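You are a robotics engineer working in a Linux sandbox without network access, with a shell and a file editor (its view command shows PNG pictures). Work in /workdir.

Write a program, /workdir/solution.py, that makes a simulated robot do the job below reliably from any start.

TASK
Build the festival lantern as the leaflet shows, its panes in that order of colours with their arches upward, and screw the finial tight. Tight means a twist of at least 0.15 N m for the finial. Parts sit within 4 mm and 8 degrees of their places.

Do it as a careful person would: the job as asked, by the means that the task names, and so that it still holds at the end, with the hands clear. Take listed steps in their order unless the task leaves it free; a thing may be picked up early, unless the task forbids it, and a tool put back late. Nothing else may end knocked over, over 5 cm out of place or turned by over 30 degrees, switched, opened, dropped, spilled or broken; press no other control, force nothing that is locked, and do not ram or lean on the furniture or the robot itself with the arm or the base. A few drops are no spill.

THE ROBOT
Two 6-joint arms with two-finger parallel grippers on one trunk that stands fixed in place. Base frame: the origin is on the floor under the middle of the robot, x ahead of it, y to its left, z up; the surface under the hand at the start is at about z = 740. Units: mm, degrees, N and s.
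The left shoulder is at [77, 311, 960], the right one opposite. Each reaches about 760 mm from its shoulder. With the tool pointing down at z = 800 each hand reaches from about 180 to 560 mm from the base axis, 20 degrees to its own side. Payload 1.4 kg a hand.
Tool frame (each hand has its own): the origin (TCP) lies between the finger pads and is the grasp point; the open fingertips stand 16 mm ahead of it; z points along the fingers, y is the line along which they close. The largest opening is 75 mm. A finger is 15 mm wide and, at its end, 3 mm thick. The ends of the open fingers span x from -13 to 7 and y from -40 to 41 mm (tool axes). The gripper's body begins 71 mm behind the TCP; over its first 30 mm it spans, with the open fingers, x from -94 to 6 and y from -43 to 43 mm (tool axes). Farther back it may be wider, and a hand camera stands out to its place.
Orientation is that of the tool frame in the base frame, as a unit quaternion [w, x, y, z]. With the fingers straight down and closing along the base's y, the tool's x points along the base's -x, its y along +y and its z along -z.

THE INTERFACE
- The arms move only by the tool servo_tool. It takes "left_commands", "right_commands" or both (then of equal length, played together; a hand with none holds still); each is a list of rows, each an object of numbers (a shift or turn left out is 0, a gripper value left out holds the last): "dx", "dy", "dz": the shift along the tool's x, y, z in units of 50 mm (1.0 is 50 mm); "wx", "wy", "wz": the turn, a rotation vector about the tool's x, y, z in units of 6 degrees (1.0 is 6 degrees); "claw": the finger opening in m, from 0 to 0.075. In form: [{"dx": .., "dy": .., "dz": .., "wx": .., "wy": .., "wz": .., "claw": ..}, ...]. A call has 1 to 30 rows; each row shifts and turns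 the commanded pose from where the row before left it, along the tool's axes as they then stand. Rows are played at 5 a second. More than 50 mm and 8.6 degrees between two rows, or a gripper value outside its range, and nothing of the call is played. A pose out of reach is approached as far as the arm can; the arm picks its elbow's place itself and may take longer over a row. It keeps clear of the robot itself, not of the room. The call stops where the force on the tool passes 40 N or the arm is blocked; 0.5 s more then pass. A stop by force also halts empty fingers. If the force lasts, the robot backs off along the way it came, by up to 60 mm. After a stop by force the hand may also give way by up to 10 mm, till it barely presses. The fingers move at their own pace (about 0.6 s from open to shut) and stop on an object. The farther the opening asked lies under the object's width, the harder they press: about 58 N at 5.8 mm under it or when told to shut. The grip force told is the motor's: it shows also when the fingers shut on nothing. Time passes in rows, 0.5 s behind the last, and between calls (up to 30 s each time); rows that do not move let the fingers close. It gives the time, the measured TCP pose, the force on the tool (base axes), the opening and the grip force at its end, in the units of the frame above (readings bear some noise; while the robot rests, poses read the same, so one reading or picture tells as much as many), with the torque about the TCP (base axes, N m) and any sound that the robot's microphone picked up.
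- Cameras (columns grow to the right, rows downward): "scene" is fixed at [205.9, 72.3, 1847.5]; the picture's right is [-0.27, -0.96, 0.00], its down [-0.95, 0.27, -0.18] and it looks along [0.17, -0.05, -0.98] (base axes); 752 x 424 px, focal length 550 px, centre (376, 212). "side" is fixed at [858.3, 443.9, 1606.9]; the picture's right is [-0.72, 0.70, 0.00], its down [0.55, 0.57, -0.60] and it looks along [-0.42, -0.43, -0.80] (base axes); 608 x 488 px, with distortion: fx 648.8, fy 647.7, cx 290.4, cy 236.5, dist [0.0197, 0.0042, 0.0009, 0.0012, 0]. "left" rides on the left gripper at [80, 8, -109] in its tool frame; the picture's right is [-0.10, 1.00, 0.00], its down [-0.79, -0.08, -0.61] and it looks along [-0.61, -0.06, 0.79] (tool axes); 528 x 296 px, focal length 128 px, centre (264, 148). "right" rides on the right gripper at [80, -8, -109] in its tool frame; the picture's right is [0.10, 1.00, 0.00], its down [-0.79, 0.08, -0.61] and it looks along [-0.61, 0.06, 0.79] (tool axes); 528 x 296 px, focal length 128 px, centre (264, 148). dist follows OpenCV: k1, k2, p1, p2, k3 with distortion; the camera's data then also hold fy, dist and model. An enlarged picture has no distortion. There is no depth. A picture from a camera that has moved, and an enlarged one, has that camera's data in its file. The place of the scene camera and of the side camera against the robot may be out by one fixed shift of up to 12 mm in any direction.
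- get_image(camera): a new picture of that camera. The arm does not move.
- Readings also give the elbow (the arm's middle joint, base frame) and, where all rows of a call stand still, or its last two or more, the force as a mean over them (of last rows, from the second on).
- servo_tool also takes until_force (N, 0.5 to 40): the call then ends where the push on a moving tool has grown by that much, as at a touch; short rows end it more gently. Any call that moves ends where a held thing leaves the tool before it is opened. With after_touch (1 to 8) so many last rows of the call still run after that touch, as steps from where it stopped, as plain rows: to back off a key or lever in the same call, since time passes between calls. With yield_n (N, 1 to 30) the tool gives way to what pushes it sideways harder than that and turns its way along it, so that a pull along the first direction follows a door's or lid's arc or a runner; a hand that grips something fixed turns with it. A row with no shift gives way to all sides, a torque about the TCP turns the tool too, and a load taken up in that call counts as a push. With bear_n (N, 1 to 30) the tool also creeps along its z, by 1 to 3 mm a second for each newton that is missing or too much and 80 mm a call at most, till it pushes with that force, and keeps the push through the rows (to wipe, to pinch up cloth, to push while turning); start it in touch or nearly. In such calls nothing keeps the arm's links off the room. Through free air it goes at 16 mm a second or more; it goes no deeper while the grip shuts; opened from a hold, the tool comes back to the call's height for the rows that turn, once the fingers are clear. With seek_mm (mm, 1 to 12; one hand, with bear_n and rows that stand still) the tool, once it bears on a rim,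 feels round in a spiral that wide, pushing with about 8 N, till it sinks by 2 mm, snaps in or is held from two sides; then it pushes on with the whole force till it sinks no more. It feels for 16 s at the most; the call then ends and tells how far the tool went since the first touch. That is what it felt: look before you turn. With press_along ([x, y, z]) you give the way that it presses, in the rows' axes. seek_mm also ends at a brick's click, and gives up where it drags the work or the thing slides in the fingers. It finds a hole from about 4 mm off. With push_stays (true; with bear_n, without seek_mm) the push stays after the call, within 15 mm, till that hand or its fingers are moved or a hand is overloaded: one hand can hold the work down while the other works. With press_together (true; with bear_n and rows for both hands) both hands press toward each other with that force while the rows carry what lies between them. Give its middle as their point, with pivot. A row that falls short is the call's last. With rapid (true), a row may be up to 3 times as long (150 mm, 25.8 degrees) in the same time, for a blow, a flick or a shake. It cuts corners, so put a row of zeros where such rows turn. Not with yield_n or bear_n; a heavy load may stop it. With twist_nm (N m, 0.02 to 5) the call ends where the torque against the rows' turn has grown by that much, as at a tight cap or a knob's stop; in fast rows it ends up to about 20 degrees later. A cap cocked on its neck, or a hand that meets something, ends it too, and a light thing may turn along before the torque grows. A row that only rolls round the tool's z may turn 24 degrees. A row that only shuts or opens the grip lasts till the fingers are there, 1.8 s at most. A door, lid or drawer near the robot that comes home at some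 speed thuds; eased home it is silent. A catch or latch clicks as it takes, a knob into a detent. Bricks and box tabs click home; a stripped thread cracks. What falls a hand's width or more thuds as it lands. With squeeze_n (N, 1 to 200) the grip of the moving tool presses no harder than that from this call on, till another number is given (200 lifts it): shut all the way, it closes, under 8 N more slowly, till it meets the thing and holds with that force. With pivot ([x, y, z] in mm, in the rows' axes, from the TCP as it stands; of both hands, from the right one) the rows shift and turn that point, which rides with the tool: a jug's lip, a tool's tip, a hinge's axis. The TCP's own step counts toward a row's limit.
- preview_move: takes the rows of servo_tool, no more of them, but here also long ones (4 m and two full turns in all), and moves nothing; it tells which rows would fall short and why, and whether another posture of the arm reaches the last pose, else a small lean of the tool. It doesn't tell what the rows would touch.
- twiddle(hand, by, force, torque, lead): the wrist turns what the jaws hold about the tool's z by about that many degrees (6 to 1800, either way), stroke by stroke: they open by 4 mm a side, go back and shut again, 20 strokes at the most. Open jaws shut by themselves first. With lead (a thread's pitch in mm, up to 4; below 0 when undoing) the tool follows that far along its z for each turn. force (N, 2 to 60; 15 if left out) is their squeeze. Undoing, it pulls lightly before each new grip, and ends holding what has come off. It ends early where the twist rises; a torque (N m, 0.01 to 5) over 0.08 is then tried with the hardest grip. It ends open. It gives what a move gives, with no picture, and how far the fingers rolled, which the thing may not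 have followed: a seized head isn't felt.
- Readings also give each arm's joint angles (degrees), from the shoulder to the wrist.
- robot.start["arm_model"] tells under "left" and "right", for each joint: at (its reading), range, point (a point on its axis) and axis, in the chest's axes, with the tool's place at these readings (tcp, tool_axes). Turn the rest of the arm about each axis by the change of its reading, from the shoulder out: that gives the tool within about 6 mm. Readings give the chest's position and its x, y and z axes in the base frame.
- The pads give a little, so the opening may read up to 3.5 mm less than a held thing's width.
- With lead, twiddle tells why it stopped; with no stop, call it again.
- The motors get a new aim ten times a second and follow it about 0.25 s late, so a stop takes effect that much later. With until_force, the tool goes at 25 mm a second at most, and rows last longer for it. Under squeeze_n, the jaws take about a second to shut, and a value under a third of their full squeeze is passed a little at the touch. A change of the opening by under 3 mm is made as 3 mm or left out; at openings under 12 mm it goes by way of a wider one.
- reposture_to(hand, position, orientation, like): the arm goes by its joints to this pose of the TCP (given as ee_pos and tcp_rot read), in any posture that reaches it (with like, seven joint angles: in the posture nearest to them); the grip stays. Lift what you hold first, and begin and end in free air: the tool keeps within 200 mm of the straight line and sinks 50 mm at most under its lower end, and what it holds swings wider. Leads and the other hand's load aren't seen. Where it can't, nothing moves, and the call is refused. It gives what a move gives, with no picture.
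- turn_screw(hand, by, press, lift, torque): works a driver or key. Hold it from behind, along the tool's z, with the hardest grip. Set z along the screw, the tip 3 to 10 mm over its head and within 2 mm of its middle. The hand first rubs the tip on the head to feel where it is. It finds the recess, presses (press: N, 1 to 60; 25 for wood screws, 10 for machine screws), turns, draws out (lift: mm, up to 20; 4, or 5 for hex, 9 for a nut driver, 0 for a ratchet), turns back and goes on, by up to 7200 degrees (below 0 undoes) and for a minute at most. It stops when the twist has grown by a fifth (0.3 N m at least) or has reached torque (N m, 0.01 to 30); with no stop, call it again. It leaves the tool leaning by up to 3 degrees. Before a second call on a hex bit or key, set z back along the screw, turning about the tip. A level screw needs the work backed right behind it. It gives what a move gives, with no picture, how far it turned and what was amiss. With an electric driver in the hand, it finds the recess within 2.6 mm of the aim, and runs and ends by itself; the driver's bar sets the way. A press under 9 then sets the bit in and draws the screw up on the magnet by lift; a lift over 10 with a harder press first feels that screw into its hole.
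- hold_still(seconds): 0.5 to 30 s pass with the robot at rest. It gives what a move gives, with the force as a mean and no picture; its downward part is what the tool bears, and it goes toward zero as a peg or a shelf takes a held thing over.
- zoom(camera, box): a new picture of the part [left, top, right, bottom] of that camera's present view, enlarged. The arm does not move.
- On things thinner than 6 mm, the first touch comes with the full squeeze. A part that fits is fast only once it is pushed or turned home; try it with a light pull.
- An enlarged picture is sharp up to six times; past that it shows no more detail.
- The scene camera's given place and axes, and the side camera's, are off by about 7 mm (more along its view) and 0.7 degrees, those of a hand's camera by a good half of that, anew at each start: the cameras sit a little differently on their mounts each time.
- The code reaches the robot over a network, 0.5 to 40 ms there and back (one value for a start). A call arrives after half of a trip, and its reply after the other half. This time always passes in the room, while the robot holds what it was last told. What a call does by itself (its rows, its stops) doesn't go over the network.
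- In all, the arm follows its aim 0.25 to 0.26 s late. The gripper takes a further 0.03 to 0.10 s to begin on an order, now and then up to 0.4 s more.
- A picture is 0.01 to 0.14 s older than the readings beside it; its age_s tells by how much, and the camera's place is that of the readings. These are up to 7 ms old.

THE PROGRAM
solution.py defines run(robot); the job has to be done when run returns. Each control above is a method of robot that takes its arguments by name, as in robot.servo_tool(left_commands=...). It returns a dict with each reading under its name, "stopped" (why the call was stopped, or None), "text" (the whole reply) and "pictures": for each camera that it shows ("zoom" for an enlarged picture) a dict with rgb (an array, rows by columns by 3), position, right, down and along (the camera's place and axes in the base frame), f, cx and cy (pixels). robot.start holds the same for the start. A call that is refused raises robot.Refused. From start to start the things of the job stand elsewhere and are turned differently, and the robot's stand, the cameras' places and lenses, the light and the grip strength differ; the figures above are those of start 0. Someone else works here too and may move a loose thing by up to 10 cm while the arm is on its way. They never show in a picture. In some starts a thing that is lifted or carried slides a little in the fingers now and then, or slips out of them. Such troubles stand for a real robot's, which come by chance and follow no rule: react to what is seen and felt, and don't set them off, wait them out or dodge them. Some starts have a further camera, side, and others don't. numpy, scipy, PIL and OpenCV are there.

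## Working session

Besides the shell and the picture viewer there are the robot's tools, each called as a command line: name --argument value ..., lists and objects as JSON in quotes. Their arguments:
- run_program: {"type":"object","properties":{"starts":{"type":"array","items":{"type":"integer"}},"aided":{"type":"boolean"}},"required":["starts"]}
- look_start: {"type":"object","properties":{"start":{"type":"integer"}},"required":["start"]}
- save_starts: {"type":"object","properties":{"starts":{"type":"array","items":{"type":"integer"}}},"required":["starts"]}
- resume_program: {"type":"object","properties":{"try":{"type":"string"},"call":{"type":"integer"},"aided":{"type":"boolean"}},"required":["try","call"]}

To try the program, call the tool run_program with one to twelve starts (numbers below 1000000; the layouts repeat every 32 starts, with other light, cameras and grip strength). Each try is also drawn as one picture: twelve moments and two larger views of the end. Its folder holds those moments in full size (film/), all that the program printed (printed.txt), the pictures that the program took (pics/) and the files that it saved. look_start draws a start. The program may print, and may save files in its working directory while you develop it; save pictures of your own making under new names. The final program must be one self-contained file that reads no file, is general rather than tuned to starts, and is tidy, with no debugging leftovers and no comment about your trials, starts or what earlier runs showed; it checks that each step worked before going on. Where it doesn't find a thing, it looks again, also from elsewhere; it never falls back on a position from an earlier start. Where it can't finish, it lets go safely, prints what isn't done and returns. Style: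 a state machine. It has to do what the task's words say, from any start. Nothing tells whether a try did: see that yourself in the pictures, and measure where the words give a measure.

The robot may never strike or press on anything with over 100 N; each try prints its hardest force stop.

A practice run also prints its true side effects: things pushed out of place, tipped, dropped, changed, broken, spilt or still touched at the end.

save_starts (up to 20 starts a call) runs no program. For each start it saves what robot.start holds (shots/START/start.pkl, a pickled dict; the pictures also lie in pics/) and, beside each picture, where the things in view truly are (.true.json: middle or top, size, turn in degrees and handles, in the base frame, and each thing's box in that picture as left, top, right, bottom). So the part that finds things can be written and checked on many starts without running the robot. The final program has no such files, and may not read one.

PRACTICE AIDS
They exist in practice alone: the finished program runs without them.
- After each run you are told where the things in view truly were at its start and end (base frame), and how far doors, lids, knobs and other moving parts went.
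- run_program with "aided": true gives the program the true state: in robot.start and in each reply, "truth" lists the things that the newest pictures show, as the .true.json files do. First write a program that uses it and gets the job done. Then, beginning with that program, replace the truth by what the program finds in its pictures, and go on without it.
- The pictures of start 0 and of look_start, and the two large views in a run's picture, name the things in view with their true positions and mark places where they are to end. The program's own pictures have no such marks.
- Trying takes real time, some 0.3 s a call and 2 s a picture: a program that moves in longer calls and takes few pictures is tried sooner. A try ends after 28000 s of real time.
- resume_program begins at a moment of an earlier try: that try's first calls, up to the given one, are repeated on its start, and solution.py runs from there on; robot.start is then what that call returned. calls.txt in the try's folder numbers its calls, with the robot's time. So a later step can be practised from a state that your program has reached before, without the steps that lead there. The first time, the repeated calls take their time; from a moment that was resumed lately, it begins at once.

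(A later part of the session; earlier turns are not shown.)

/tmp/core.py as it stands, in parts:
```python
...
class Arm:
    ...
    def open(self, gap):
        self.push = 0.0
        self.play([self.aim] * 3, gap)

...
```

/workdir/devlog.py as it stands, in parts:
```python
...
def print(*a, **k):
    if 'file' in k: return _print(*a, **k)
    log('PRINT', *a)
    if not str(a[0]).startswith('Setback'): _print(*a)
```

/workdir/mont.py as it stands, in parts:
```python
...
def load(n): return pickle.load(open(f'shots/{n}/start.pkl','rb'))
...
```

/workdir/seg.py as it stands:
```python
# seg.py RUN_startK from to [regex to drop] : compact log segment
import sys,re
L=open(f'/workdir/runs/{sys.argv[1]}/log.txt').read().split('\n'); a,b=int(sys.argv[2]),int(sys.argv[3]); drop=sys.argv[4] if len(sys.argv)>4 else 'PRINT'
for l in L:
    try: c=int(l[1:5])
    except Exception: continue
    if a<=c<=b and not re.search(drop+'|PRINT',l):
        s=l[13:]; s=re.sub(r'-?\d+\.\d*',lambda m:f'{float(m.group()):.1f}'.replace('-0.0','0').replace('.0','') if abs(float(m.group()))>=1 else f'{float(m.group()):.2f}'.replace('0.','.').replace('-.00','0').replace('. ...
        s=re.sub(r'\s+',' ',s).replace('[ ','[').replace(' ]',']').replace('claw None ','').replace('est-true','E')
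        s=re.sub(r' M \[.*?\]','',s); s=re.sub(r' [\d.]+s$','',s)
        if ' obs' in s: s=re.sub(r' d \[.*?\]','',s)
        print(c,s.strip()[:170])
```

```bash
cd /workdir; grep -n "SETBACK\|STOPPED\|DOUBT\|take " runs/045_start100/log.txt | awk -F'[][]' '{c=$2+0; if (c>1000) print}' | sed 's/  */ /g' | cut -c1-220 | head -50
```

```text
1014:[1018 1134.7] SETBACK check the green does not sit in its place
1027:[1029 1143.1] take l at [-50. 228. 2.] tilt0 w47 c9.7 q[ 21. 40. 106. 36. 89. 90.] | put l at [-172. 23. 2.] tilt0 w47 c1.8 q[ 48. 40. 104. 37. 89. -72.]
1065:[1060 1196.2] take l at [-172. 25. 2.] tilt20 w47 c3.6 q[ 27. 41. 110. 32. 69. 86.] | put l at [-25. 272. 0.] tilt70 w47 c9.2 q[ 15. 29. 160. -77. 103. 6.]
1113:[1100 1238.1] take l at [-25. 273. -0.] tilt20 w4 c2.5 q[ 6. 33. 96. 51. 70. -84.] | put l at [29. 50. 16.] tilt20 w4 c5.5 q[33. 53. 57. 51. 90. 3.]
1195:[1190 1326.2] take r at [ 55. -214. 0.] tilt30 w25.2 c1.5 q[ -2. 43. 102. 9. 81. -17.] | put r at [ 1. -1. 106.] tilt30 w25.2 c4.3 q[26. 32. 91. 28. 88. -3.]
1258:[1254 1387.6] take r at [ -34. -398. 2.] tilt40 w17.6 c0.8 q[-20. 16. 136. -10. 90. -1.] | put r at [ 0. -0. 111.] tilt40 w17.6 c1.4 q[34. 22. 98. 22. 92. 4.]
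1330:[1324 1443.8] take r at [ 108. -353. 0.] tilt35 w25.2 c1.3 q[-9. 47. 96. 4. 91. -0.] | put r at [ 1. 1. 179.] tilt35 w25.2 c10.7 q[34. 25. 88. 34. 92. 4.]
1400:[1380 1496.2] take r at [-174. -57. 13.] tilt10 w25.5 c5.2 q[ 43. 26. 125. 24. 96. 44.] | put r at [ 0. -0. 200.] tilt80 w25.5 c18.3 q[ 56. 44. 95. 22. 169. -110.]
1434:[1407 1529.3] SETBACK fit the right arm cannot reach there
1440:[1409 1532.5] take r at [-175. -57. 13.] tilt10 w25.5 c5.2 q[ 42. 26. 125. 24. 96. 44.] | put r at [ 1. 1. 202.] tilt84 w25.5 c43.1 q[ 11. 48. 90. 27. 6. 106.]
1442:[1409 1532.5] SETBACK carry no free way for the right arm
1448:[1411 1541.3] take r at [-175. -57. 13.] tilt10 w25.5 c5.2 q[ 42. 26. 125. 24. 96. 44.] | put r at [ 1. 1. 202.] tilt84 w25.5 c43.1 q[ 11. 48. 90. 27. 6. 106.]
1450:[1411 1541.3] SETBACK carry no free way for the right arm
1456:[1413 1550.1] take r at [-175. -57. 13.] tilt10 w25.5 c5.2 q[ 42. 26. 125. 24. 96. 44.] | put r at [ 1. 1. 202.] tilt84 w25.5 c43.1 q[ 11. 48. 90. 27. 6. 106.]
1458:[1413 1550.1] SETBACK carry no free way for the right arm
1462:[1413 1550.1] take r at [-175. -57. 13.] tilt10 w25.5 c5.2 q[ 42. 26. 125. 24. 96. 44.] | put r at [ 1. 1. 202.] tilt84 w25.5 c43.1 q[ 11. 48. 90. 27. 6. 106.]
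1464:[1413 1550.1] SETBACK carry no free way for the right arm
1468:[1413 1550.1] take r at [-175. -57. 13.] tilt10 w25.5 c5.2 q[ 42. 26. 125. 24. 96. 44.] | put r at [ 1. 1. 202.] tilt84 w25.5 c43.1 q[ 11. 48. 90. 27. 6. 106.]
1470:[1413 1550.1] SETBACK carry no free way for the right arm
1474:[1413 1550.1] take r at [-175. -57. 13.] tilt10 w25.5 c5.2 q[ 42. 26. 125. 24. 96. 44.] | put r at [ 1. 1. 202.] tilt84 w25.5 c43.1 q[ 11. 48. 90. 27. 6. 106.]
1476:[1413 1550.1] SETBACK carry no free way for the right arm
1480:[1413 1550.1] take r at [-175. -57. 13.] tilt10 w25.5 c5.2 q[ 42. 26. 125. 24. 96. 44.] | put r at [ 1. 1. 202.] tilt84 w25.5 c43.1 q[ 11. 48. 90. 27. 6. 106.]
1482:[1413 1550.1] SETBACK carry no free way for the right arm
1486:[1413 1550.1] take r at [-175. -57. 13.] tilt10 w25.5 c5.2 q[ 42. 26. 125. 24. 96. 44.] | put r at [ 1. 1. 202.] tilt84 w25.5 c43.1 q[ 11. 48. 90. 27. 6. 106.]
1488:[1413 1550.1] SETBACK carry no free way for the right arm
1492:[1413 1550.1] take r at [-175. -57. 13.] tilt10 w25.5 c5.2 q[ 42. 26. 125. 24. 96. 44.] | put r at [ 1. 1. 202.] tilt84 w25.5 c43.1 q[ 11. 48. 90. 27. 6. 106.]
1494:[1413 1550.1] SETBACK carry no free way for the right arm
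1498:[1413 1550.1] take r at [-175. -57. 13.] tilt10 w25.5 c5.2 q[ 42. 26. 125. 24. 96. 44.] | put r at [ 1. 1. 202.] tilt84 w25.5 c43.1 q[ 11. 48. 90. 27. 6. 106.]
1500:[1413 1550.1] SETBACK carry no free way for the right arm
1504:[1413 1550.1] take r at [-175. -57. 13.] tilt10 w25.5 c5.2 q[ 42. 26. 125. 24. 96. 44.] | put r at [ 1. 1. 202.] tilt84 w25.5 c43.1 q[ 11. 48. 90. 27. 6. 106.]
1506:[1413 1550.1] SETBACK carry no free way for the right arm
1510:[1413 1550.1] take r at [-175. -57. 13.] tilt10 w25.5 c5.2 q[ 42. 26. 125. 24. 96. 44.] | put r at [ 1. 1. 202.] tilt84 w25.5 c43.1 q[ 11. 48. 90. 27. 6. 106.]
1512:[1413 1550.1] SETBACK carry no free way for the right arm
1516:[1413 1550.1] take r at [-175. -57. 13.] tilt10 w25.5 c5.2 q[ 42. 26. 125. 24. 96. 44.] | put r at [ 1. 1. 202.] tilt84 w25.5 c43.1 q[ 11. 48. 90. 27. 6. 106.]
1518:[1413 1550.1] SETBACK carry no free way for the right arm
1522:[1413 1550.1] take r at [-175. -57. 13.] tilt10 w25.5 c5.2 q[ 42. 26. 125. 24. 96. 44.] | put r at [ 1. 1. 202.] tilt84 w25.5 c43.1 q[ 11. 48. 90. 27. 6. 106.]
1524:[1413 1550.1] SETBACK carry no free way for the right arm
1527:[1414 1582.2] STOPPED stopped in row 4 (right hand): the force on the tool changed by as much as was asked; the commanded pose now lies on the row's line, as far along as the tool got
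```

```bash
cd /workdir; for s in 97 98 100 102 103 105 106; do echo == $s; grep "take .*w25.5\|STATE tug\|STATE thread\|caught\|STATE reach" runs/045_start$s/log.txt | sed 's/  */ /g' | cut -c1-200 | head -7; done; python3 seg.py 045_start98 1078 1112 'obs' | cut -c1-200
```

```text
== 97
[1176 1129.2] take r at [-123. -376. 13.] tilt35 w25.5 c3.2 q[ 21. 26. 150. 2. 125. -96.] | put r at [ -1. 0. 200.] tilt56 w25.5 c6.2 q[ 42. 14. 108. 4. 100. 7.]
[1204 1163.4] STATE thread finial sb0 rt3300
[1209 1175.7] STATE tug finial sb0 rt3369
[1226 1188.8] STATE reach finial sb0 rt3442
== 98
[1057 1064.1] take r at [-218. -200. 4.] tilt25 w25.5 c5.3 q[ -7. 4. 160. 10. 66. -84.] | put r at [ 3. -0. 200.] tilt65 w25.5 c9.9 q[ 51. 43. 82. 57. 155. -88.]
[1097 1108.6] STATE thread finial sb0 rt3028
[1101 1114.6] STATE tug finial sb0 rt3064
[1110 1120.6] STATE reach finial sb0 rt3095
[1112 1123.3] STATE reach finial sb1 rt3097
[1114 1126.0] STATE reach finial sb2 rt3099
[1116 1128.6] STATE reach finial sb3 rt3101
== 100
[1380 1496.2] take r at [-174. -57. 13.] tilt10 w25.5 c5.2 q[ 43. 26. 125. 24. 96. 44.] | put r at [ 0. -0. 200.] tilt80 w25.5 c18.3 q[ 56. 44. 95. 22. 169. -110.]
[1409 1532.5] take r at [-175. -57. 13.] tilt10 w25.5 c5.2 q[ 42. 26. 125. 24. 96. 44.] | put r at [ 1. 1. 202.] tilt84 w25.5 c43.1 q[ 11. 48. 90. 27. 6. 106.]
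[1411 1541.3] take r at [-175. -57. 13.] tilt10 w25.5 c5.2 q[ 42. 26. 125. 24. 96. 44.] | put r at [ 1. 1. 202.] tilt84 w25.5 c43.1 q[ 11. 48. 90. 27. 6. 106.]
[1413 1550.1] take r at [-175. -57. 13.] tilt10 w25.5 c5.2 q[ 42. 26. 125. 24. 96. 44.] | put r at [ 1. 1. 202.] tilt84 w25.5 c43.1 q[ 11. 48. 90. 27. 6. 106.]
[1413 1550.1] take r at [-175. -57. 13.] tilt10 w25.5 c5.2 q[ 42. 26. 125. 24. 96. 44.] | put r at [ 1. 1. 202.] tilt84 w25.5 c43.1 q[ 11. 48. 90. 27. 6. 106.]
[1413 1550.1] take r at [-175. -57. 13.] tilt10 w25.5 c5.2 q[ 42. 26. 125. 24. 96. 44.] | put r at [ 1. 1. 202.] tilt84 w25.5 c43.1 q[ 11. 48. 90. 27. 6. 106.]
[1413 1550.1] take r at [-175. -57. 13.] tilt10 w25.5 c5.2 q[ 42. 26. 125. 24. 96. 44.] | put r at [ 1. 1. 202.] tilt84 w25.5 c43.1 q[ 11. 48. 90. 27. 6. 106.]
== 102
[1224 1152.0] take r at [-129. -122. 12.] tilt15 w25.5 c1.6 q[ 44. 37. 108. 26. 102. -55.] | put r at [ 0. -0. 200.] tilt85 w25.5 c4.6 q[ 34. 24. 124. -53. 84. -1.]
[1283 1205.0] STATE thread finial sb0 rt3370
[1288 1217.6] STATE tug finial sb0 rt3436
[1305 1231.6] STATE reach finial sb0 rt3479
== 103
[1242 1312.6] take r at [ 129. -247. 5.] tilt40 w25.5 c2.7 q[ -6. 63. 67. 16. 69. -35.] | put r at [-147. -140. 13.] tilt40 w25.5 c1.4 q[ 18. 18. 150. -26. 102. 15.]
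[1287 1368.9] take r at [-143. -141. 13.] tilt11 w25.5 c1.3 q[ 7. 42. 100. 42. 80. 7.] | put r at [ 1. 1. 200.] tilt85 w25.5 c4.5 q[ 23. 18. 135. -58. 83. -1.]
[1314 1399.7] STATE thread finial sb0.5 rt3680
[1319 1413.4] STATE tug finial sb0.5 rt3756
[1336 1427.3] STATE reach finial sb0.5 rt3799
== 105
[1013 1088.8] take r at [-178. -243. 14.] tilt16 w25.5 c1.0 q[ 10. 24. 136. 36. 83. -29.] | put r at [ -30. -223. 13.] tilt22 w25.5 c1.5 q[ 25. 25. 136. 5. 107. -66.]
[1042 1138.7] take r at [ -30. -222. 13.] tilt32 w25.5 c2.0 q[-15. 35. 126. 18. 58. 72.] | put r at [ 2. -1. 200.] tilt60 w25.5 c5.9 q[ 37. -0. 128. -7. 87. -1.]
[1080 1176.1] STATE thread finial sb0.5 rt3067
[1085 1189.2] STATE tug finial sb0.5 rt3145
[1102 1203.8] STATE reach finial sb0.5 rt3239
== 106
[1007 1048.6] take r at [ -28. -355. 13.] tilt19 w25.5 c1.8 q[-29. 32. 121. 16. 76. 75.] | put r at [ 1. -0. 200.] tilt81 w25.5 c4.7 q[ 36. 7. 141. -47. 96. 1.]
[1034 1080.8] STATE thread finial sb0 rt2926
[1039 1093.6] STATE tug finial sb0 rt2999
[1048 1099.1] STATE reach finial sb0 rt3027
1078 finial [1.3 2.9 221] ax[-.30 -.72] moved [.06 -.03 .10 -.04 -.49 0] sup 60/.83
1078 dome [2.6 -1.1 111.7] ax[-.49 0] | E [.25 -1.1 .73] tilt 0 moved [.12 .13 0 -.01 .02 0] sup 18/.80
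1078 ring [.69 -1.7 106.5] ax[-.26 -.03] | E [-.33 -1.7 .45] tilt 0 moved [.29 -1.2 .01 -.04 -.02 0] sup 80/.97
1078 STATE fit finial sb0 rt2954
1079 play r n6 tcp [-6.7 7 215.4] err [.44 1.4 -1] .44 F [-.40 -.80 -.40] gap 24.6 g35.3
1081 finial [3.2 -1.2 203] ax[-.22 -.61] moved [.01 -.02 -.04 .01 -.03 0] sup 60/.78
1081 dome [2.6 -1.2 111.7] ax[-.45 .04] | E [.25 -1.1 .74] tilt 0 moved [.05 -.18 0 -.01 .02 0] sup 33/.77
1081 ring [.53 -1.6 106.5] ax[-.24 -.01] | E [-.49 -1.6 .46] tilt 0 moved [-.09 -.13 .01 -.03 0 0] sup 111/1
1082 play r n2 tcp [-7.6 6.2 215] err [.95 .61 -2.4] .45 F [0 -.10 -1] gap 24.6 g35
1084 finial [2.5 -2.1 202.5] ax[.19 -.61] moved [.05 .02 .03 .03 -.34 0] sup 57/.76
1084 dome [2.2 -1.5 111.7] ax[-.46 .05] | E [-.14 -1.5 .74] tilt 0 moved [-.41 -.03 0 -.01 0 0] sup 30/.61
1084 ring [.49 -1.8 106.5] ax[-.24 -.01] | E [-.54 -1.8 .47] tilt 0 moved [.03 -.03 0 0 0 0] sup 111/1
1085 play r n3 tcp [-7.9 6.8 214.7] err [.90 .75 -2.1] .87 F [-.30 .60 -.90] gap 24.4 g35.4
1087 finial [2.6 -2.2 202.8] ax[-.22 .08] moved [-.01 .04 0 -.01 .15 0] sup 55/.78
1087 dome [2.2 -1.5 111.7] ax[-.46 .06] | E [-.19 -1.5 .74] tilt 0 moved [-.03 .01 0 -.01 0 0] sup 31/.60
1087 ring [.48 -1.7 106.5] ax[-.24 -.01] | E [-.55 -1.7 .47] tilt 0 moved [0 .07 0 0 -.01 0] sup 111/1
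1088 play r n2 tcp [-7.4 6 215.3] err [1.5 -.01 -1.8] .67 F [-.40 -.10 -.70] gap 24.4 g34.8
1090 finial [2.3 -2 203.3] ax[-.17 .22] moved [.01 -.01 -.01 0 0 0] sup 53/.77
1090 dome [2.1 -1.4 111.8] ax[-.47 .07] | E [-.30 -1.4 .74] tilt 0 moved [-.02 .01 0 -.01 0 0] sup 33/.64
1090 ring [.39 -1.7 106.5] ax[-.25 0] | E [-.63 -1.7 .47] tilt 0 moved [-.07 -.09 0 0 -.01 0] sup 110/1
1091 play r n2 tcp [-7.6 6.4 215.6] err [1.9 -.19 -1.5] .65 F [.50 -.30 -1.1] gap 24.4 g34.7
1093 finial [2.3 -1.8 203.4] ax[-.25 .22] moved [0 .01 .05 -.02 .06 0] sup 53/.76
1093 dome [2 -1.3 111.8] ax[-.48 .08] | E [-.34 -1.2 .75] tilt 0 moved [-.01 .04 0 -.01 0 0] sup 32/.63
1093 ring [.39 -1.5 106.5] ax[-.25 0] | E [-.63 -1.5 .48] tilt 0 moved [-.07 -.07 0 0 -.01 0] sup 110/1
1094 play r n2 tcp [-9.1 6.5 215] err [.93 -.53 -1.9] .64 F [-.80 1.4 -1.4] gap 24.4 g34.9
1096 finial [1 -1.7 202.9] ax[-.17 .18] moved [.02 0 .01 .04 -.13 0] sup 55/.79
1096 dome [2 -1.2 111.8] ax[-.48 .09] | E [-.40 -1.1 .75] tilt 0 moved [.02 0 0 -.01 0 0] sup 35/.63
1096 ring [.31 -1.5 106.5] ax[-.26 .01] | E [-.71 -1.5 .48] tilt 0 moved [-.08 -.01 0 0 -.01 0] sup 113/1
1097 play r n2 tcp [-8.9 7.3 213.1] err [.79 -.63 -.89] .69 F [0 .90 -.10] gap 24.4 g34.9
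1097 STATE release finial sb0 rt3028
1097 STATE thread finial sb0 rt3028
1098 play r n5 tcp [-8.5 6.7 213.6] err [1.5 -1.3 7.8] 2.2 F [-.60 .10 2.5] gap 24.4 g34.3
1099 play r n5 tcp [-9.2 5.1 213.9] err [1.6 -1.7 6.5] 2.4 F [.10 1.7 3.2] gap 24.4 g35.3
1100 play r n6 tcp [-7.7 8.6 214.1] err [3.8 -.23 15.2] 4.2 F [-1.2 -.30 6] gap 24.4 g34.7
1101 play r n3 tcp [-7.8 9.3 213.8] err [.05 .90 -2.9] .65 F [-1 -2.1 -1.2] gap 24.4 g35.1
1101 STATE tug finial sb0 rt3064
1103 dome [2 -1.3 111.8] ax[-.49 .09] | E [-1.4 -2.2 -.25] tilt 0 moved [-.46 -.11 0 0 0 0] sup 27/.70
1103 finial [.29 -.30 201.6] ax[.01 -1.4] moved [.13 -.01 -.04 .03 -.90 0] sup 44/.81
1104 play r n3 tcp [-8.9 9.1 217.1] err [.64 .04 -4.7] .93 F [.20 .70 -1.4] gap 24.4 g34.5
1106 dome [2.8 -1.8 116.2] ax[-1.7 .59] | E [-.54 -3.3 1.2] tilt 1 moved [.59 -.97 4.4 -1.1 -.81 -.01] sup 38/.89
1107 play r n2 tcp [-9.3 9.3 212.8] err [.28 -.05 -2.2] 1.2 F [-1 -.40 .10] gap 24.4 g35
1109 finial [.43 .19 200.3] ax[-.44 .04] moved [-.13 .11 -.36 .09 .07 0] sup 33/.65
1109 dome [1.4 .04 111.8] ax[-.55 .08] | E [-.99 -1.9 .75] tilt 0 moved [-.12 .22 0 -.01 -.02 0] sup 28/.69
1109 ring [.34 -.04 106.5] ax[-.29 .01] | E [-.69 -2 .49] tilt 0 moved [-.93 .33 .01 .03 -.02 .13] sup 94/.99
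1109 ROOF a-6 h88.6 sway [.20 .70] tw .10 push 0 Fz .10 Mz 0 raw -.01 trim [2.1 0] hand[1 0 -1 0 -1 1] d [2 2] y168 r [1 2] y-29
1110 play r n3 claw 42 tcp [-8.5 10 212.7] err [.79 .15 -2.8] .33 F [.30 -.30 -.90] gap 42.4 g.10
1110 STATE reach finial sb0 rt3095
1110 SETBACK reach the right arm cannot reach there
1110 STATE recover finial sb1 rt3095
1111 play r n5 tcp [-8.9 10.9 212.4] err [.51 .32 -1.6] .73 F [-.50 -.40 -.40] gap 42.4 g.10
1112 play r n3 claw 42 tcp [-8.9 10.9 212.5] err [.51 .32 -1.5] .72 F [-.70 -.10 -.30] gap 42.4 g.20
1112 STATE reach finial sb1 rt3097
1112 SETBACK reach the right arm cannot reach there
1112 STATE recover finial sb2 rt3097
```

```bash
cd /workdir; cat src/f_linkage.py; python3 - <<'EOF'
import pickle,glob
f=sorted(glob.glob('/workdir/shots/*/start.pkl'))[0]
s=pickle.load(open(f,'rb')); m=s['arm_model']['right']
print([ (j['at'],j['range']) for j in m['joints']] if 'joints' in m else m.keys())
EOF
python3 seg.py 045_start100 1396 1410 'obs|dome|ring' | cut -c1-200
```

```text
# ---------------------------------------------------------------------------- an arm's joints

class Linkage:
    """The six moving joints of an arm, in the robot's base frame: turn, shoulder, elbow, and three at the wrist."""

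    MOVING = [0, 1, 3, 4, 5, 6]

    def __init__(self, model, chest):
        self.rest = np.array(model['at'])[self.MOVING]
        self.limits = np.array(model['range'])[self.MOVING]
        self.points = carry(chest, np.array(model['point'])[self.MOVING])
        self.axes = unit(np.array(model['axis'])[self.MOVING] @ chest[:3, :3].T)
        self.tool = chest @ pose(model['tcp'], squared(np.array(model['tool_axes']).T))
        foot, shoulder, elbow, wrist, hinge, roll = self.points
        self.sense = np.sign(self.axes[0, 2])
        self.root = np.array([foot[0], foot[1], shoulder[2]])
        self.offset = norm(shoulder - self.root)
        self.upper, self.fore = norm(elbow - shoulder), norm(wrist - elbow)
        self.kink = angle_between(wrist - elbow, UP) - self.rest[1] - self.rest[2]
        crossing = hinge + self.axes[4] * ((roll - hinge) @ self.axes[4])
        self.neck, self.crossing = norm(crossing - wrist), carry(inverse(self.tool), crossing)

    def chain(self, joints):
        """The tool's pose, and a point and the direction of each joint's axis."""
        T, points, axes = np.eye(4), [], []
        for point, axis, angle in zip(self.points, self.axes, joints - self.rest):
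            points.append(carry(T, point))
            axes.append(T[:3, :3] @ axis)
            rotation = turn(axis * angle)
            T = T @ pose(point - rotation @ point, rotation)
        return T @ self.tool, np.array(points), np.array(axes)

    def solve(self, T, clip=False):
        """The joint angles for a tool pose, or for a stack of them; out of reach they are NaN, or clipped."""
        x, z = T[..., :3, 0], T[..., :3, 2]
        wrist = T[..., :3, 3] + T[..., :3, :3] @ self.crossing - self.root
        azimuth = np.arctan2(wrist[..., 1], wrist[..., 0])
        cosine, sine = np.cos(azimuth), np.sin(azimuth)
        pitch = (np.arctan2(z[..., 0] * cosine + z[..., 1] * sine, z[..., 2]) + math.pi / 4) % (2 * math.pi) - math.pi / 4
        lean = np.arcsin(np.clip(z[..., 1] * cosine - z[..., 0] * sine, -1, 1))
        plain = np.stack([np.cos(pitch) * cosine, np.cos(pitch) * sine, -np.sin(pitch)], -1)
        roll = np.arctan2((x * np.cross(z, plain)).sum(-1), (x * plain).sum(-1))
        out = np.hypot(wrist[..., 0], wrist[..., 1]) - self.offset - self.neck * np.sin(pitch)
        up = wrist[..., 2] - self.neck * np.cos(pitch)
        stretch = (out ** 2 + up ** 2 - self.upper ** 2 - self.fore ** 2) / (2 * self.upper * self.fore)
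        bend = np.where(clip | (np.abs(stretch) <= 1), np.arccos(np.clip(stretch, -1, 1)), np.nan)
        shoulder = np.arctan2(out, up) - np.arctan2(self.fore * np.sin(bend), self.upper + self.fore * np.cos(bend))
        elbow = bend - math.radians(self.kink)
        return np.degrees(np.stack([self.sense * azimuth, shoulder, elbow, pitch - shoulder - elbow,
                                    math.pi / 2 - self.sense * lean, self.sense * roll], -1))

    def margin(self, joints):
        """How far the joints are from their limits, and the elbow from straight."""
        room = np.minimum(joints - self.limits[:, 0], self.limits[:, 1] - joints).min(-1)
        return np.nan_to_num(np.minimum(room, (joints[..., 2] + self.kink - 14) / 3), nan=-99)
dict_keys(['at', 'range', 'point', 'axis', 'slides', 'tcp', 'tool_axes'])
1396 play r n6 claw 0 {'squeeze_n': 40} tcp [-186.1 -56.8 25.6] err [2.1 1.2 1.2] .28 F [-.30 -.20 .70] gap 24.5 g36.5
1397 play r n2 tcp [-186.9 -57 28] err [1 .96 -.68] .33 F [.10 1.7 -.40] gap 24.5 g36
1398 play r n5 tcp [-186.7 -56 45] err [1.1 2.1 -.48] .28 F [-.60 .50 -.70] gap 24.5 g36.8
1400 finial [-174.3 -57.2 32.8] ax[-57.3 1.7] moved [.10 -.01 .01 -.04 -.80 0] sup 51/.78
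1400 STATE carry finial sb0 rt3743
1402 play r n36 tcp [-11 6.3 230.1] err [1 2 -1.1] .72 F [-.10 .50 .30] gap 24.5 g36.1
1404 finial [-.86 .55 220.1] ax[-.07 -1.4] moved [.20 -.01 .04 .07 -1.1 0] sup 60/.84
1404 STATE fit finial sb0 rt3758
1405 play r n6 tcp [-9.7 5.3 215.2] err [.78 1.1 .21] 2.6 F [-.40 1.2 .30] gap 24.5 g36.2
1407 finial [.09 .29 204.5] ax[-.26 -3.1] moved [.32 .03 .09 .04 -1.7 0] sup 52/.77
1407 SETBACK fit the right arm cannot reach there
1407 STATE recover finial sb1 rt3763
1408 play r n2 tcp [-11 5.6 214.6] err [.97 1.8 .29] 1.1 F [-1 .30 -.40] gap 24.5 g36.5
1409 play r n5 tcp [-10.9 5.5 231.5] err [1 1.6 -1.8] 1.1 F [-.50 -1 -1] gap 24.5 g36.5
1409 STATE plan finial sb1 rt3773
1409 take r at [-175 -57 13] tilt10 w25.5 c5.2 q[42 26 125 24 96 44] | put r at [1 1 202] tilt84 w25.5 c43.1 q[11 48 90 27 6 106]
1409 STATE carry finial sb1 rt3779
1409 SETBACK carry no free way for the right arm
1409 STATE recover finial sb2 rt3779
1410 play r n5 tcp [-11.5 4.9 216.3] err [.71 1.5 -.01] .87 F [-.10 0 0] gap 24.5 g36.7
```

```bash
cd /workdir; grep "SETBACK\|STOPPED\|DOUBT\|take \|FIND find_[np]" runs/045_start101/log.txt | awk -F'[][]' '{c=$2+0; if (c>560) print}' | sed 's/  */ /g; s/q\[[^]]*\]//g' | cut -c1-190 | head -60
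```

```text
[ 779 715.4] SETBACK fit the green does not go in
[ 781 719.0] take l at [-25. 352. 0.] tilt40 w4 c3.2  | put l at [58. 0. 16.] tilt40 w4 c19.0 
[1014 855.5] SETBACK fit the green does not go in
[1016 859.1] take l at [-25. 352. 0.] tilt40 w4 c3.2  | put l at [-25. 352. 0.] tilt40 w4 c3.1 
[1041 885.7] take l at [-25. 352. 0.] tilt19 w4 c2.5  | put l at [58. 0. 16.] tilt22 w4 c17.0 
[1295 1051.5] SETBACK fit the green does not go in
[1298 1056.7] take l at [-25. 352. 0.] tilt19 w4 c2.5  | put l at [58. 1. 16.] tilt21 w4 c27.9 
[1298 1056.7] SETBACK carry no free way for the left arm
[1299 1058.7] take l at [-25. 352. 0.] tilt19 w4 c2.5  | put l at [58. 1. 16.] tilt21 w4 c34.9 
[1299 1058.7] SETBACK carry no free way for the left arm
[1300 1062.6] take l at [-25. 352. 0.] tilt19 w4 c2.5  | put l at [-25. 352. 0.] tilt11 w4 c2.4 
[1300 1062.6] SETBACK carry no free way for the left arm
[1300 1062.6] take l at [-25. 352. 0.] tilt19 w4 c2.5  | put l at [-25. 352. 0.] tilt11 w4 c2.4 
[1300 1062.6] SETBACK carry no free way for the left arm
[1300 1062.6] take l at [-25. 352. 0.] tilt19 w4 c2.5  | put l at [-25. 352. 0.] tilt11 w4 c2.4 
[1300 1062.6] SETBACK carry no free way for the left arm
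[1300 1062.6] take l at [-25. 352. 0.] tilt19 w4 c2.5  | put l at [-25. 352. 0.] tilt11 w4 c2.4 
[1300 1062.6] SETBACK carry no free way for the left arm
[1300 1062.6] take l at [-25. 352. 0.] tilt19 w4 c2.5  | put l at [-25. 352. 0.] tilt11 w4 c2.4 
[1300 1062.6] SETBACK carry no free way for the left arm
[1300 1062.6] take l at [-25. 352. 0.] tilt19 w4 c2.5  | put l at [-25. 352. 0.] tilt11 w4 c2.4 
[1300 1062.6] SETBACK carry no free way for the left arm
[1300 1062.6] take l at [-25. 352. 0.] tilt19 w4 c2.5  | put l at [-25. 352. 0.] tilt11 w4 c2.4 
[1300 1062.6] SETBACK carry no free way for the left arm
[1300 1062.6] take l at [-25. 352. 0.] tilt19 w4 c2.5  | put l at [-25. 352. 0.] tilt11 w4 c2.4 
[1300 1062.6] SETBACK carry no free way for the left arm
[1300 1062.6] take l at [-25. 352. 0.] tilt19 w4 c2.5  | put l at [-25. 352. 0.] tilt11 w4 c2.4 
[1300 1062.6] SETBACK carry no free way for the left arm
[1301 1084.8] STOPPED stopped in row 4 (left hand): the force on the tool changed by as much as was asked; the commanded pose now lies on the row's line, as far along as the tool got
```

```bash
cd /workdir; python3 seg.py 045_start101 590 720 'obs|FIND' | cut -c1-150 | head -64; grep "take " runs/045_start101/log.txt | sed -n 9,12p | sed 's/  */ /g'| cut -c1-200
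```

```text
591 green [59.5 .05 32.3] ax[-.30 1] | E [.24 -.20 .33] tilt 2 moved [-.01 1.4 -.83 1 .01 -.01] sup 19/.81
592 play l n3 tcp [60.7 -2.3 120.5] err [2.8 -.61 -.99] .25 F [-2.9 .50 .40] gap 3.2 g31.8
595 green [61.6 -1.4 34.5] ax[-.50 .55] | E [.27 .02 .47] tilt 1 moved [.04 -.06 -.09 -.03 -.01 .02] sup 23/.76
596 play l n2 tcp [62 -2 122.4] err [2.4 -.26 -2.1] .41 F [-.50 .50 -.20] gap 3.2 g32.3
599 green [62.9 -2.4 35.2] ax[-1 1.3] | E [.14 -.49 .16] tilt 2 moved [.05 .74 -.06 .58 -.01 -.01] sup 38/.77
600 play l n3 tcp [63.1 -3.8 123.4] err [2.8 -.95 .06] .22 F [-1.8 .30 -.60] gap 3.2 g32.1
603 green [65.4 -1.6 36.9] ax[-.96 -.14] | E [-.35 .32 .86] tilt 1 moved [-.02 -.82 .33 -.54 .03 -.02] sup 48/.85
604 play l n3 tcp [63.5 -3.1 122] err [2.1 -.48 -3.2] .68 F [1.8 -.30 -.60] gap 3.2 g32.1
607 green [63.5 -2.8 34.9] ax[-.49 .30] | E [.16 -.52 .92] tilt 1 moved [.01 .29 .03 .22 -.02 -.01] sup 52/.89
608 play l n3 tcp [63 -1.6 120.8] err [2.4 .86 -3.8] .70 F [2.2 -1.6 .40] gap 3.2 g32.2
611 green [63.2 -2.4 34.9] ax[-1.1 1.2] | E [.40 -.56 .83] tilt 2 moved [.02 .71 -.50 .56 .02 .05] sup 44/.89
612 play l n5 tcp [60.7 -2 116] err [3.4 -.89 -1.2] .17 F [.90 -.10 3.1] gap 3.2 g31.7
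615 green [63.3 -2.7 28.9] ax[-2.2 2.2] | E [-.36 -1.1 -.17] tilt 3 moved [-.03 .53 -.10 .38 .01 0] sup 28/.77
616 play l n5 tcp [61.4 -3.9 121.8] err [2.8 -1 -.53] .18 F [-2.1 .90 .40] gap 3.2 g32.1
619 green [64.8 -1.9 34.8] ax[-1.1 .35] | E [.04 -.67 .82] tilt 1 moved [.01 -.12 .19 -.08 -.01 .04] sup 46/.85
620 play l n3 tcp [61.3 -2.1 120.6] err [2.8 .33 -2.9] .40 F [1.5 -.30 -.40] gap 3.2 g31.7
623 green [61.6 -.71 33] ax[-.49 .33] | E [.21 -.46 0] tilt 0 moved [-.03 .32 -.19 .23 .01 -.01] sup 22/.72
624 play l n2 tcp [61.5 -2.3 121.9] err [2 .37 -2.6] .45 F [3 -1.3 .10] gap 3.2 g31.7
627 green [61.4 -1.5 34.1] ax[-.84 .38] | E [-1.3 -.24 .12] tilt 1 moved [0 -.32 -.07 -.24 0 0] sup 19/.77
628 play l n2 tcp [62.3 -2.4 122.3] err [2.7 .67 -.81] .17 F [1.3 -.50 -.10] gap 3.2 g32.3
631 green [63.5 -2.4 36.3] ax[-.76 .37] | E [-.02 -1.1 .29] tilt 1 moved [.05 .08 .24 .09 -.03 .01] sup 50/.87
632 play l n3 tcp [62.1 -3.5 121.4] err [2.2 .30 -3.2] .34 F [1.8 -.30 .20] gap 3.2 g32.2
635 green [62.6 -1.5 34] ax[-.44 -.08] | E [.26 -.53 .02] tilt 0 moved [-.02 -.39 -.21 -.30 .01 0] sup 31/.74
636 play l n3 tcp [61.4 -3.9 121.3] err [1.7 -.18 -3.4] .43 F [2 -.30 -.20] gap 3.2 g31.6
639 green [62.9 -1.3 34.4] ax[-.99 .23] | E [.17 -1.1 .38] tilt 1 moved [-.02 .20 .06 .15 .02 .02] sup 33/.81
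640 play l n3 tcp [62.3 -2.6 123] err [2.8 .23 -.26] .26 F [-.60 .90 .10] gap 3.2 g32.2
643 green [62.5 -3.1 36.2] ax[-.64 .63] | E [-.01 -.67 .25] tilt 1 moved [.02 .23 .07 .19 -.01 -.02] sup 34/.73
644 play l n5 tcp [59.2 -2.3 115.3] err [1.2 -.45 -1.6] .31 F [1.5 -1.2 0] gap 3.2 g32
647 green [60.3 -.95 28.2] ax[-1.3 .74] | E [.34 -.39 .24] tilt 1 moved [.02 -.45 -.17 -.32 -.01 0] sup 13/.67
648 play l n3 tcp [60.7 -4.1 120.9] err [2.5 -.38 -1.3] .38 F [-1 1.5 0] gap 3.2 g31.6
651 green [63.7 -1.9 34.1] ax[-1.1 .17] | E [-.11 -.80 .05] tilt 1 moved [-.03 -.12 .21 -.11 -.02 .02] sup 44/.89
652 play l n3 tcp [59.8 -3.3 122.2] err [2.8 .29 -1.1] .48 F [-.60 .50 .10] gap 3.2 g32.3
655 green [60 -1.5 35.1] ax[-.46 .19] | E [-.33 -.36 .05] tilt 0 moved [.02 .36 -.08 .26 -.01 0] sup 22/.80
656 play l n2 tcp [60.8 -4.1 121.9] err [1.9 .10 -3.2] .56 F [.90 -.70 -.70] gap 3.2 g32.2
659 green [61.8 -3.4 34.3] ax[-.82 .68] | E [.13 -.87 .32] tilt 1 moved [-.06 .31 -.19 .22 .03 0] sup 20/.68
660 play l n3 tcp [62.3 -4.8 122.5] err [2.5 -.64 -.63] .23 F [-.90 -.30 .40] gap 3.2 g32.2
663 green [63.3 -3.1 36.1] ax[-.51 .33] | E [-.09 -.83 .11] tilt 0 moved [.04 -.05 .41 .04 0 0] sup 56/.92
664 play l n3 tcp [61.9 -3.3 122.7] err [1.8 .48 -2.3] .50 F [3.9 -1.6 -.40] gap 3.2 g32.2
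667 green [62.2 -3.1 35] ax[-1.1 .37] | E [.38 -.84 .03] tilt 1 moved [-.04 -.14 -.19 -.08 .03 -.02] sup 27/.80
668 play l n3 tcp [60.2 -4.4 120.7] err [1.7 -.23 -1.4] .51 F [1.3 -1.1 -.20] gap 3.2 g31.9
671 green [61 -3 34.3] ax[-.52 .32] | E [-.41 -.73 .29] tilt 0 moved [-.02 .29 -.13 .20 0 0] sup 19/.82
672 play l n2 tcp [59.1 -3.4 119.7] err [1.4 -.28 -2.9] .90 F [1.8 -.30 -.20] gap 3.2 g31.8
675 green [58.8 -1.7 32.1] ax[-.21 .14] | E [-.32 -.63 .07] tilt 0 moved [.04 -.01 -.20 -.01 -.02 0] sup 20/.83
676 play l n4 tcp [61 -2.7 115.1] err [1.6 .84 -2.3] .73 F [1.6 -.40 .20] gap 3.2 g32
679 green [61.9 -1.8 28.1] ax[-.93 .66] | E [.19 -.31 .09] tilt 1 moved [-.01 .13 -.02 .09 0 -.01] sup 22/.77
680 play l n3 tcp [62.4 -.75 121.9] err [2.9 -.11 -.70] .39 F [.40 -.60 -.70] gap 3.2 g31.9
683 green [64.3 1.5 34.6] ax[-.83 -.10] | E [-.34 -.54 -.41] tilt 1 moved [.06 -.49 -.08 -.36 -.03 .01] sup 46/.84
684 play l n3 tcp [62.3 -.95 120.5] err [3.1 1.3 -4.1] .41 F [2 -.80 -.70] gap 3.2 g32.6
687 green [63.6 1.2 32.6] ax[-.86 .28] | E [-.02 -.53 -.41] tilt 1 moved [.02 -.11 .15 -.10 -.02 .02] sup 33/.68
688 play l n2 tcp [62.7 -2.3 121.7] err [3.9 -.01 -1.1] .34 F [-.10 -.70 .10] gap 3.2 g32.2
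691 green [63.6 -.24 35.1] ax[-.52 .28] | E [.21 -1 .09] tilt 0 moved [-.01 .17 .03 .11 0 .03] sup 47/.82
692 play l n3 tcp [62.4 -1.4 121.3] err [2.5 1.1 -4] .79 F [2.6 -.10 -.80] gap 3.2 g31.7
695 green [62.8 -.91 33.8] ax[-.70 .67] | E [.27 -.41 -.17] tilt 1 moved [-.01 .17 .12 .13 .01 .01] sup 34/.73
696 play l n3 tcp [61.2 -2.2 120.1] err [1.4 .57 -2.9] .27 F [.60 -.10 .10] gap 3.2 g32.5
699 green [62.2 -.43 33.3] ax[-.64 .14] | E [-.31 -.32 .30] tilt 1 moved [0 -.15 -.09 -.10 0 0] sup 29/.79
700 play l n2 tcp [60.4 -1.7 121.3] err [1.5 .39 -3.1] .63 F [2.7 -.60 -.70] gap 3.2 g32.5
703 green [60.5 -.40 33.4] ax[-.85 .14] | E [-.09 -.29 -.63] tilt 1 moved [0 -.06 -.35 -.04 .01 -.02] sup 16/.65
704 play l n2 tcp [61.5 -2.1 123.1] err [2.1 .04 -.41] .22 F [-.60 -1.2 -.30] gap 3.2 g32.4
707 green [62.2 -2.2 36.5] ax[-.54 .76] | E [-.20 -.59 .49] tilt 0 moved [.03 .41 .37 .33 -.02 -.01] sup 27/.75
708 play l n5 tcp [59.7 -2.2 115.1] err [1.1 -1.5 -2] .31 F [1.2 .10 .60] gap 3.2 g32
711 green [60.9 -.60 28.4] ax[-1.2 .94] | E [-.06 -.89 .35] tilt 1 moved [.05 -.50 .17 -.36 -.03 .01] sup 14/.72
712 play l n3 tcp [60.9 -5 121.1] err [2.6 -.10 -1.1] .36 F [-2.9 1.1 -.20] gap 3.2 g32
715 green [62.7 -4.4 33.7] ax[-1 .62] | E [-.07 -.91 -.35] tilt 1 moved [-.09 .26 -.22 .18 .04 -.03] sup 32/.78
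716 play l n3 tcp [58.5 -3.7 118.1] err [2 .46 -2.4] .31 F [1.7 -1 -.40] gap 3.2 g32.1
[ 465 485.6] take l at [-100. 272. 0.] tilt20 w4 c2.3 q[ -2. 20. 114. 47. 70. -92.] | put l at [ 29. -50. 16.] tilt24 w4 c18.6 q[ 35. 51. 63. 46. 102. 65.]
[ 548 562.6] take l at [-25. 352. 0.] tilt40 w4 c3.2 q[ -0. 36. 96. 49. 130. 90.] | put l at [58. 0. 16.] tilt40 w4 c11.8 q[ 24. 59. 50. 53. 54. -60.]
[ 781 719.0] take l at [-25. 352. 0.] tilt40 w4 c3.2 q[ -1. 36. 95. 50. 130. 90.] | put l at [58. 0. 16.] tilt40 w4 c19.0 q[ 24. 59. 50. 53. 54. -61.]
[1016 859.1] take l at [-25. 352. 0.] tilt40 w4 c3.2 q[ -1. 37. 96. 48. 130. 89.] | put l at [-25. 352. 0.] tilt40 w4 c3.1 q[ -1. 35. 99. 45. 129. 88.]
```

```bash
cd /workdir; python3 - <<'EOF'
import pickle,numpy as np
np.set_printoptions(precision=1,suppress=True,linewidth=200)
O=pickle.load(open('runs/045_start101/obs.pkl','rb'))
for o in O:
    if o['n']>0 and o['call'] in (100,200,300,400,465,500,520,530,540,547,591,615,647,679,711) or (o['n']>0 and 520<o['call']<548): print(o['n'],o['call'],o['side'],o['base'][:3,3],np.degrees(np.arctan2(o['base'][1,0],o['base'][0,0])).round(1),len(o['cams']))
t=[o for o in O if o['call']==647][0]['truth']; t=t['things'] if isinstance(t,dict) else t
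for x in t: print(x['name'],np.array(x['centre'])-[465,20,749],x.get('tilt'),x.get('yaw'))
EOF
```

```text
25 100 right [ 0.4 -0.3  0. ] 0.2 2
52 200 left [0.1 0.1 0. ] 0.1 2
80 300 left [0.1 0.1 0. ] 0.1 2
124 465 left [ 0.1 -0.1  0. ] -0.1 3
139 521 left [ 0.5 -0.1  0.1] -0.0 3
140 525 left [ 0.5 -0.1  0.1] -0.0 3
141 529 left [ 0.5 -0.   0.1] -0.0 3
142 533 left [ 0.5 -0.   0.1] -0.0 3
143 538 left [0.6 0.  0.1] -0.0 3
144 545 left [0.5 0.1 0.1] 0.0 3
156 591 left [0.4 0.2 0.1] 0.1 3
162 615 left [0.4 0.1 0.1] 0.0 3
170 647 left [0.4 0.1 0.1] 0.1 3
178 679 left [0.4 0.  0.1] 0.1 3
186 711 left [0.4 0.  0.1] 0.0 3
lantern pillar [ 57. -33.  69.] 0 -106.0
lantern pane [ 30. -51.  59.] 3 30.0
lantern pillar [57. 33. 69.] 0 -120.0
lantern pane [59.  0. 71.] 1 90.0
lantern pillar [ 0. 66. 69.] 0 -120.0
lantern pane [-25. 272.  43.] 0 -90.0
lantern pillar [  0. -66.  69.] 0 -125.0
lantern pane [ 50. 352.  43.] 0 -90.0
lantern pillar [-57. -33.  69.] 0 -130.0
lantern pane [ 50. 272.  43.] 0 -90.0
lantern pillar [-57.  33.  69.] 0 -130.0
lantern pane [-100.  352.   43.] 0 -90.0
candle holder [ 0.  1. 24.] 0 -131.0
battery candle [ 0.  1. 50.] 0 -59.0
roof ring [-134. -233.    6.] 0 163.0
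lantern dome [  59. -310.   45.] 0 -109.0
```

```bash
cd /workdir; python3 ov.py 045_start101 170 178; cat ov.py; sed -n 1,84p src/e_kit.py
```

```text
# ov.py RUN_startK n1 n2 ... : stack overlays into v/a.png  (S=scale)
import cv2,numpy as np,sys,os
a=[cv2.imread(f'runs/{sys.argv[1]}/o{int(n):03d}.jpg') for n in sys.argv[2:]]
for x,n in zip(a,sys.argv[2:]): cv2.putText(x,n,(3,14),0,0.5,(0,255,255),1)
w=max(x.shape[1] for x in a); s=float(os.environ.get('S',1))
im=np.vstack([np.pad(x,((0,0),(0,w-x.shape[1]),(0,0))) for x in a])
cv2.imwrite('v/a.png',cv2.resize(im,None,fx=s,fy=s,interpolation=cv2.INTER_AREA))

# ---------------------------------------------------------------------------- the kit and the hands

TABLE_Z, TABLE_LOW, TABLE_HIGH = -9.0, (-230.0, -750.0), (420.0, 480.0)
LEAFLET = np.array([(0, -211, 0), (0, 211, 0), (130, 211, 268), (130, -211, 268)], float)   # about the middle of its foot
MAT_LOW, MAT_HIGH = np.array([-200.0, -410.0]), np.array([120.0, 410.0])
FLOOR_Z, RIM_Z = 16.0, 28.0     # the top of the lantern's base, and of its sockets and rails
SOCKET_RADIUS = 66.0
SLOT_RADIUS = SOCKET_RADIUS * math.cos(math.pi / 6)
PILLAR_STANDS = [pose((x, y, 0)) for x in (-100, -25, 50) for y in (145, 200)]
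PANE_STANDS = [pose((x, y, 0)) for x in (-100, -25, 50) for y in (272, 352)]
PANE_COLOURS = ('green', 'blue', 'pink')    # as on the leaflet: from the back round to the left, twice


def rail(T, profile, material, faces=()):
    """A bar along y beside a pane's foot, with this profile of (x, z)."""
    return Hull(carry(T, [(x, y, z) for x, z in profile for y in (-22.6, 22.6)]), material, faces)


def fixtures():
    """The table, the board, the lantern's base and the stands."""
    tops = [(UP, 'wood')] + [(polar(1, angle, 0.85), 'wood') for angle in range(0, 360, 60)]
    base = [Hull(hexagon(76.2, 0) + hexagon(76.2, 14.1) + hexagon(74.6, FLOOR_Z), 'wood side', tops),
            Lathe([(26.4, FLOOR_Z, 'brass side'), (26.4, 20.4, 'brass'), (23.8, 20.4, 'brass side'), (23.8, FLOOR_Z, '')])]
    for angle in range(0, 360, 60):
        base.append(Lathe([(8.5, FLOOR_Z, 'brass side'), (8.5, RIM_Z, 'brass'), (5.8, RIM_Z, 'brass'),
                           (4.8, RIM_Z - 1, 'brass side'), (4.8, FLOOR_Z, '')], polar(SOCKET_RADIUS, angle + 30)))
        for side in (0, 180):
            T = spun(angle + side, polar(SLOT_RADIUS, angle))
            profile = [(2.25, FLOOR_Z), (5.65, FLOOR_Z), (5.65, RIM_Z), (3.65, RIM_Z), (2.25, RIM_Z - 1.4)]
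            base.append(rail(T, profile, 'brass side', [(UP, 'brass'), (T[:3, :3] @ [-1, 0, 1], 'brass')]))
    stands = [Lathe([(9.45, 0, 'stand'), (9.45, 11.8, 'stand'), (5, 11.8, 'stand'), (5, 0, '')], T[:3, 3])
              for T in PILLAR_STANDS]
    stands += [rail(T @ spun(side), [(2.4, 0), (5.3, 0), (5.3, 11), (2.4, 11)], 'stand')
               for T in PANE_STANDS for side in (0, 180)]
    return [Body('table', [Hull(box((*TABLE_LOW, -40), (*TABLE_HIGH, TABLE_Z)), 'table')]),
            Body('board', [Hull(box((*MAT_LOW, TABLE_Z), (*MAT_HIGH, 0)), 'board', [(UP, 'mat')])]),
            Body('base', base), Body('stands', stands)]


def pane_solids(colour):
    arch = [(18, 15.5), (18, 60), (15, 69), (0, 79.5)]
    window = [(x, side * y, z) for x in (-2.05, 2.05) for side in (-1, 1) for y, z in arch]
    return [Hull(box((-2, -23.5, 0), (2, 23.5, 86)), colour, [((1, 0, 0), 'frame'), ((-1, 0, 0), 'frame')]),
            Hull(window, colour)]


SOLIDS = {
    'holder': [Lathe([(0, 0, 'gilt'), (22.5, 0, 'outer gilt'), (23, 0.5, 'outer gilt'), (23, 15.2, 'gilt'), (22.4, 15.8, 'gilt'),
                      (20.4, 15.8, 'gilt'), (19.5, 14.9, 'inner gilt'), (19.5, 8.3, 'gilt'), (0, 8.3, '')])],
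    'candle': [Lathe([(0, 0, 'wax'), (19, 0, 'wax'), (19, 29.8, 'wax'), (18.1, 30.7, 'wax'), (1.5, 30.7, 'flame'),
                      (4.5, 38.5, 'flame'), (3.6, 45, 'flame'), (0, 52, '')])],
    'pillar': [Lathe([(0, 0, 'gilt'), (3.4, 0, 'gilt'), (4.5, 2.5, 'gilt'), (4.5, 12, 'wood side'), (7.2, 12, 'wood side'),
                      (7.2, 14.5, 'frame'), (7.2, 19, 'wood side'), (7.2, 83, 'frame'), (7.2, 87.5, 'wood side'),
                      (7.2, 90, 'wood side'), (3.9, 90, 'gilt'), (3.9, 100, 'gilt'), (0.8, 106, 'gilt'), (0, 106, '')])],
    'ring': [Hull(hexagon(71, 0) + hexagon(71, 12), 'wood side', [(UP, 'wood'), (-UP, 'wood')],
                  [(0, 0, 45.8)] + [(*polar(SOCKET_RADIUS, 30 + 60 * k)[:2], 4.5) for k in range(6)])],
    'dome': [Lathe([(0, 0, 'gilt'), (44, 0, 'gilt'), (44, 7.2, 'gilt'), (52, 7.2, 'gilt'), (52, 10, 'gilt'), (47.6, 10, 'red')]
                   + [(47.6 * math.cos(a), 16 + 36.8 * math.sin(a), 'red') for a in np.linspace(0.02, 1.25, 8)]
                   + [(11.2, 51.9, 'gilt'), (11.2, 54.6, 'gilt'), (8.8, 54.6, 'gilt'), (8.8, 68, 'gilt'),
                      (2.9, 68, 'gilt'), (2.9, 88, 'gilt'), (1.5, 90, 'gilt'), (0, 90, '')])],
    'bead': [Lathe([(3.5, 1.2, 'bead'), (4.8, 0, 'bead'), (9.1, 0, 'bead'), (12.6, 3, 'bead'), (12.6, 11.3, 'bead'),
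                    (9.1, 14.3, 'bead'), (4.8, 14.3, 'bead'), (3.5, 13.1, 'finger'), (3.5, 1.2, '')])],
    'finial': [Lathe([(0, 12, 'bore'), (3.3, 12, 'bore'), (3.3, 0, 'gilt'), (10, 0, 'gilt'), (12.75, 2.2, 'gilt'),
                      (12.75, 14, 'gilt'), (6, 20.3, 'gilt'), (0.9, 34, 'gilt'), (0, 34, '')])],
    **{colour: pane_solids(colour) for colour in PANE_COLOURS},
}

PADS = pose((0.8, 0, 12))   # where the fingers take things, in the tool's frame
FINGER = ((16, -5, 6.7, 2.7), (-11.8, -26.1, 7.4, 7.1), (-44.5, -62, 7, 21.2), (-60, -94, 7, 27))  # z, x, x, thickness


@functools.cache
def hand_solids(gap):
    """The fingers at this opening, the gripper's body and the wrist, in the tool's frame."""
    solids = [Hull(box((-94, -45, -101), (7, 45, -60)), 'finger'), Hull(box((-80, -36, -200), (-10, 36, -101)), 'finger')]
    for side in (1, -1):
        rings = [[(x, side * (gap / 2 + y), z) for x in (low, high) for y in (0, thick)] for z, low, high, thick in FINGER]
        solids += [Hull(a + b, 'finger') for a, b in zip(rings, rings[1:])]
    return solids


CAMERA_SOLIDS = [Hull(box((-12, -12, -27), (12, 12, -3)), 'finger'),     # its case and its stalk, in its own frame
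                 Hull(np.r_[box((-6, -10, -21), (6, -10, -9)), box((-6, -85, 20), (6, -85, 32))], 'finger')]
```

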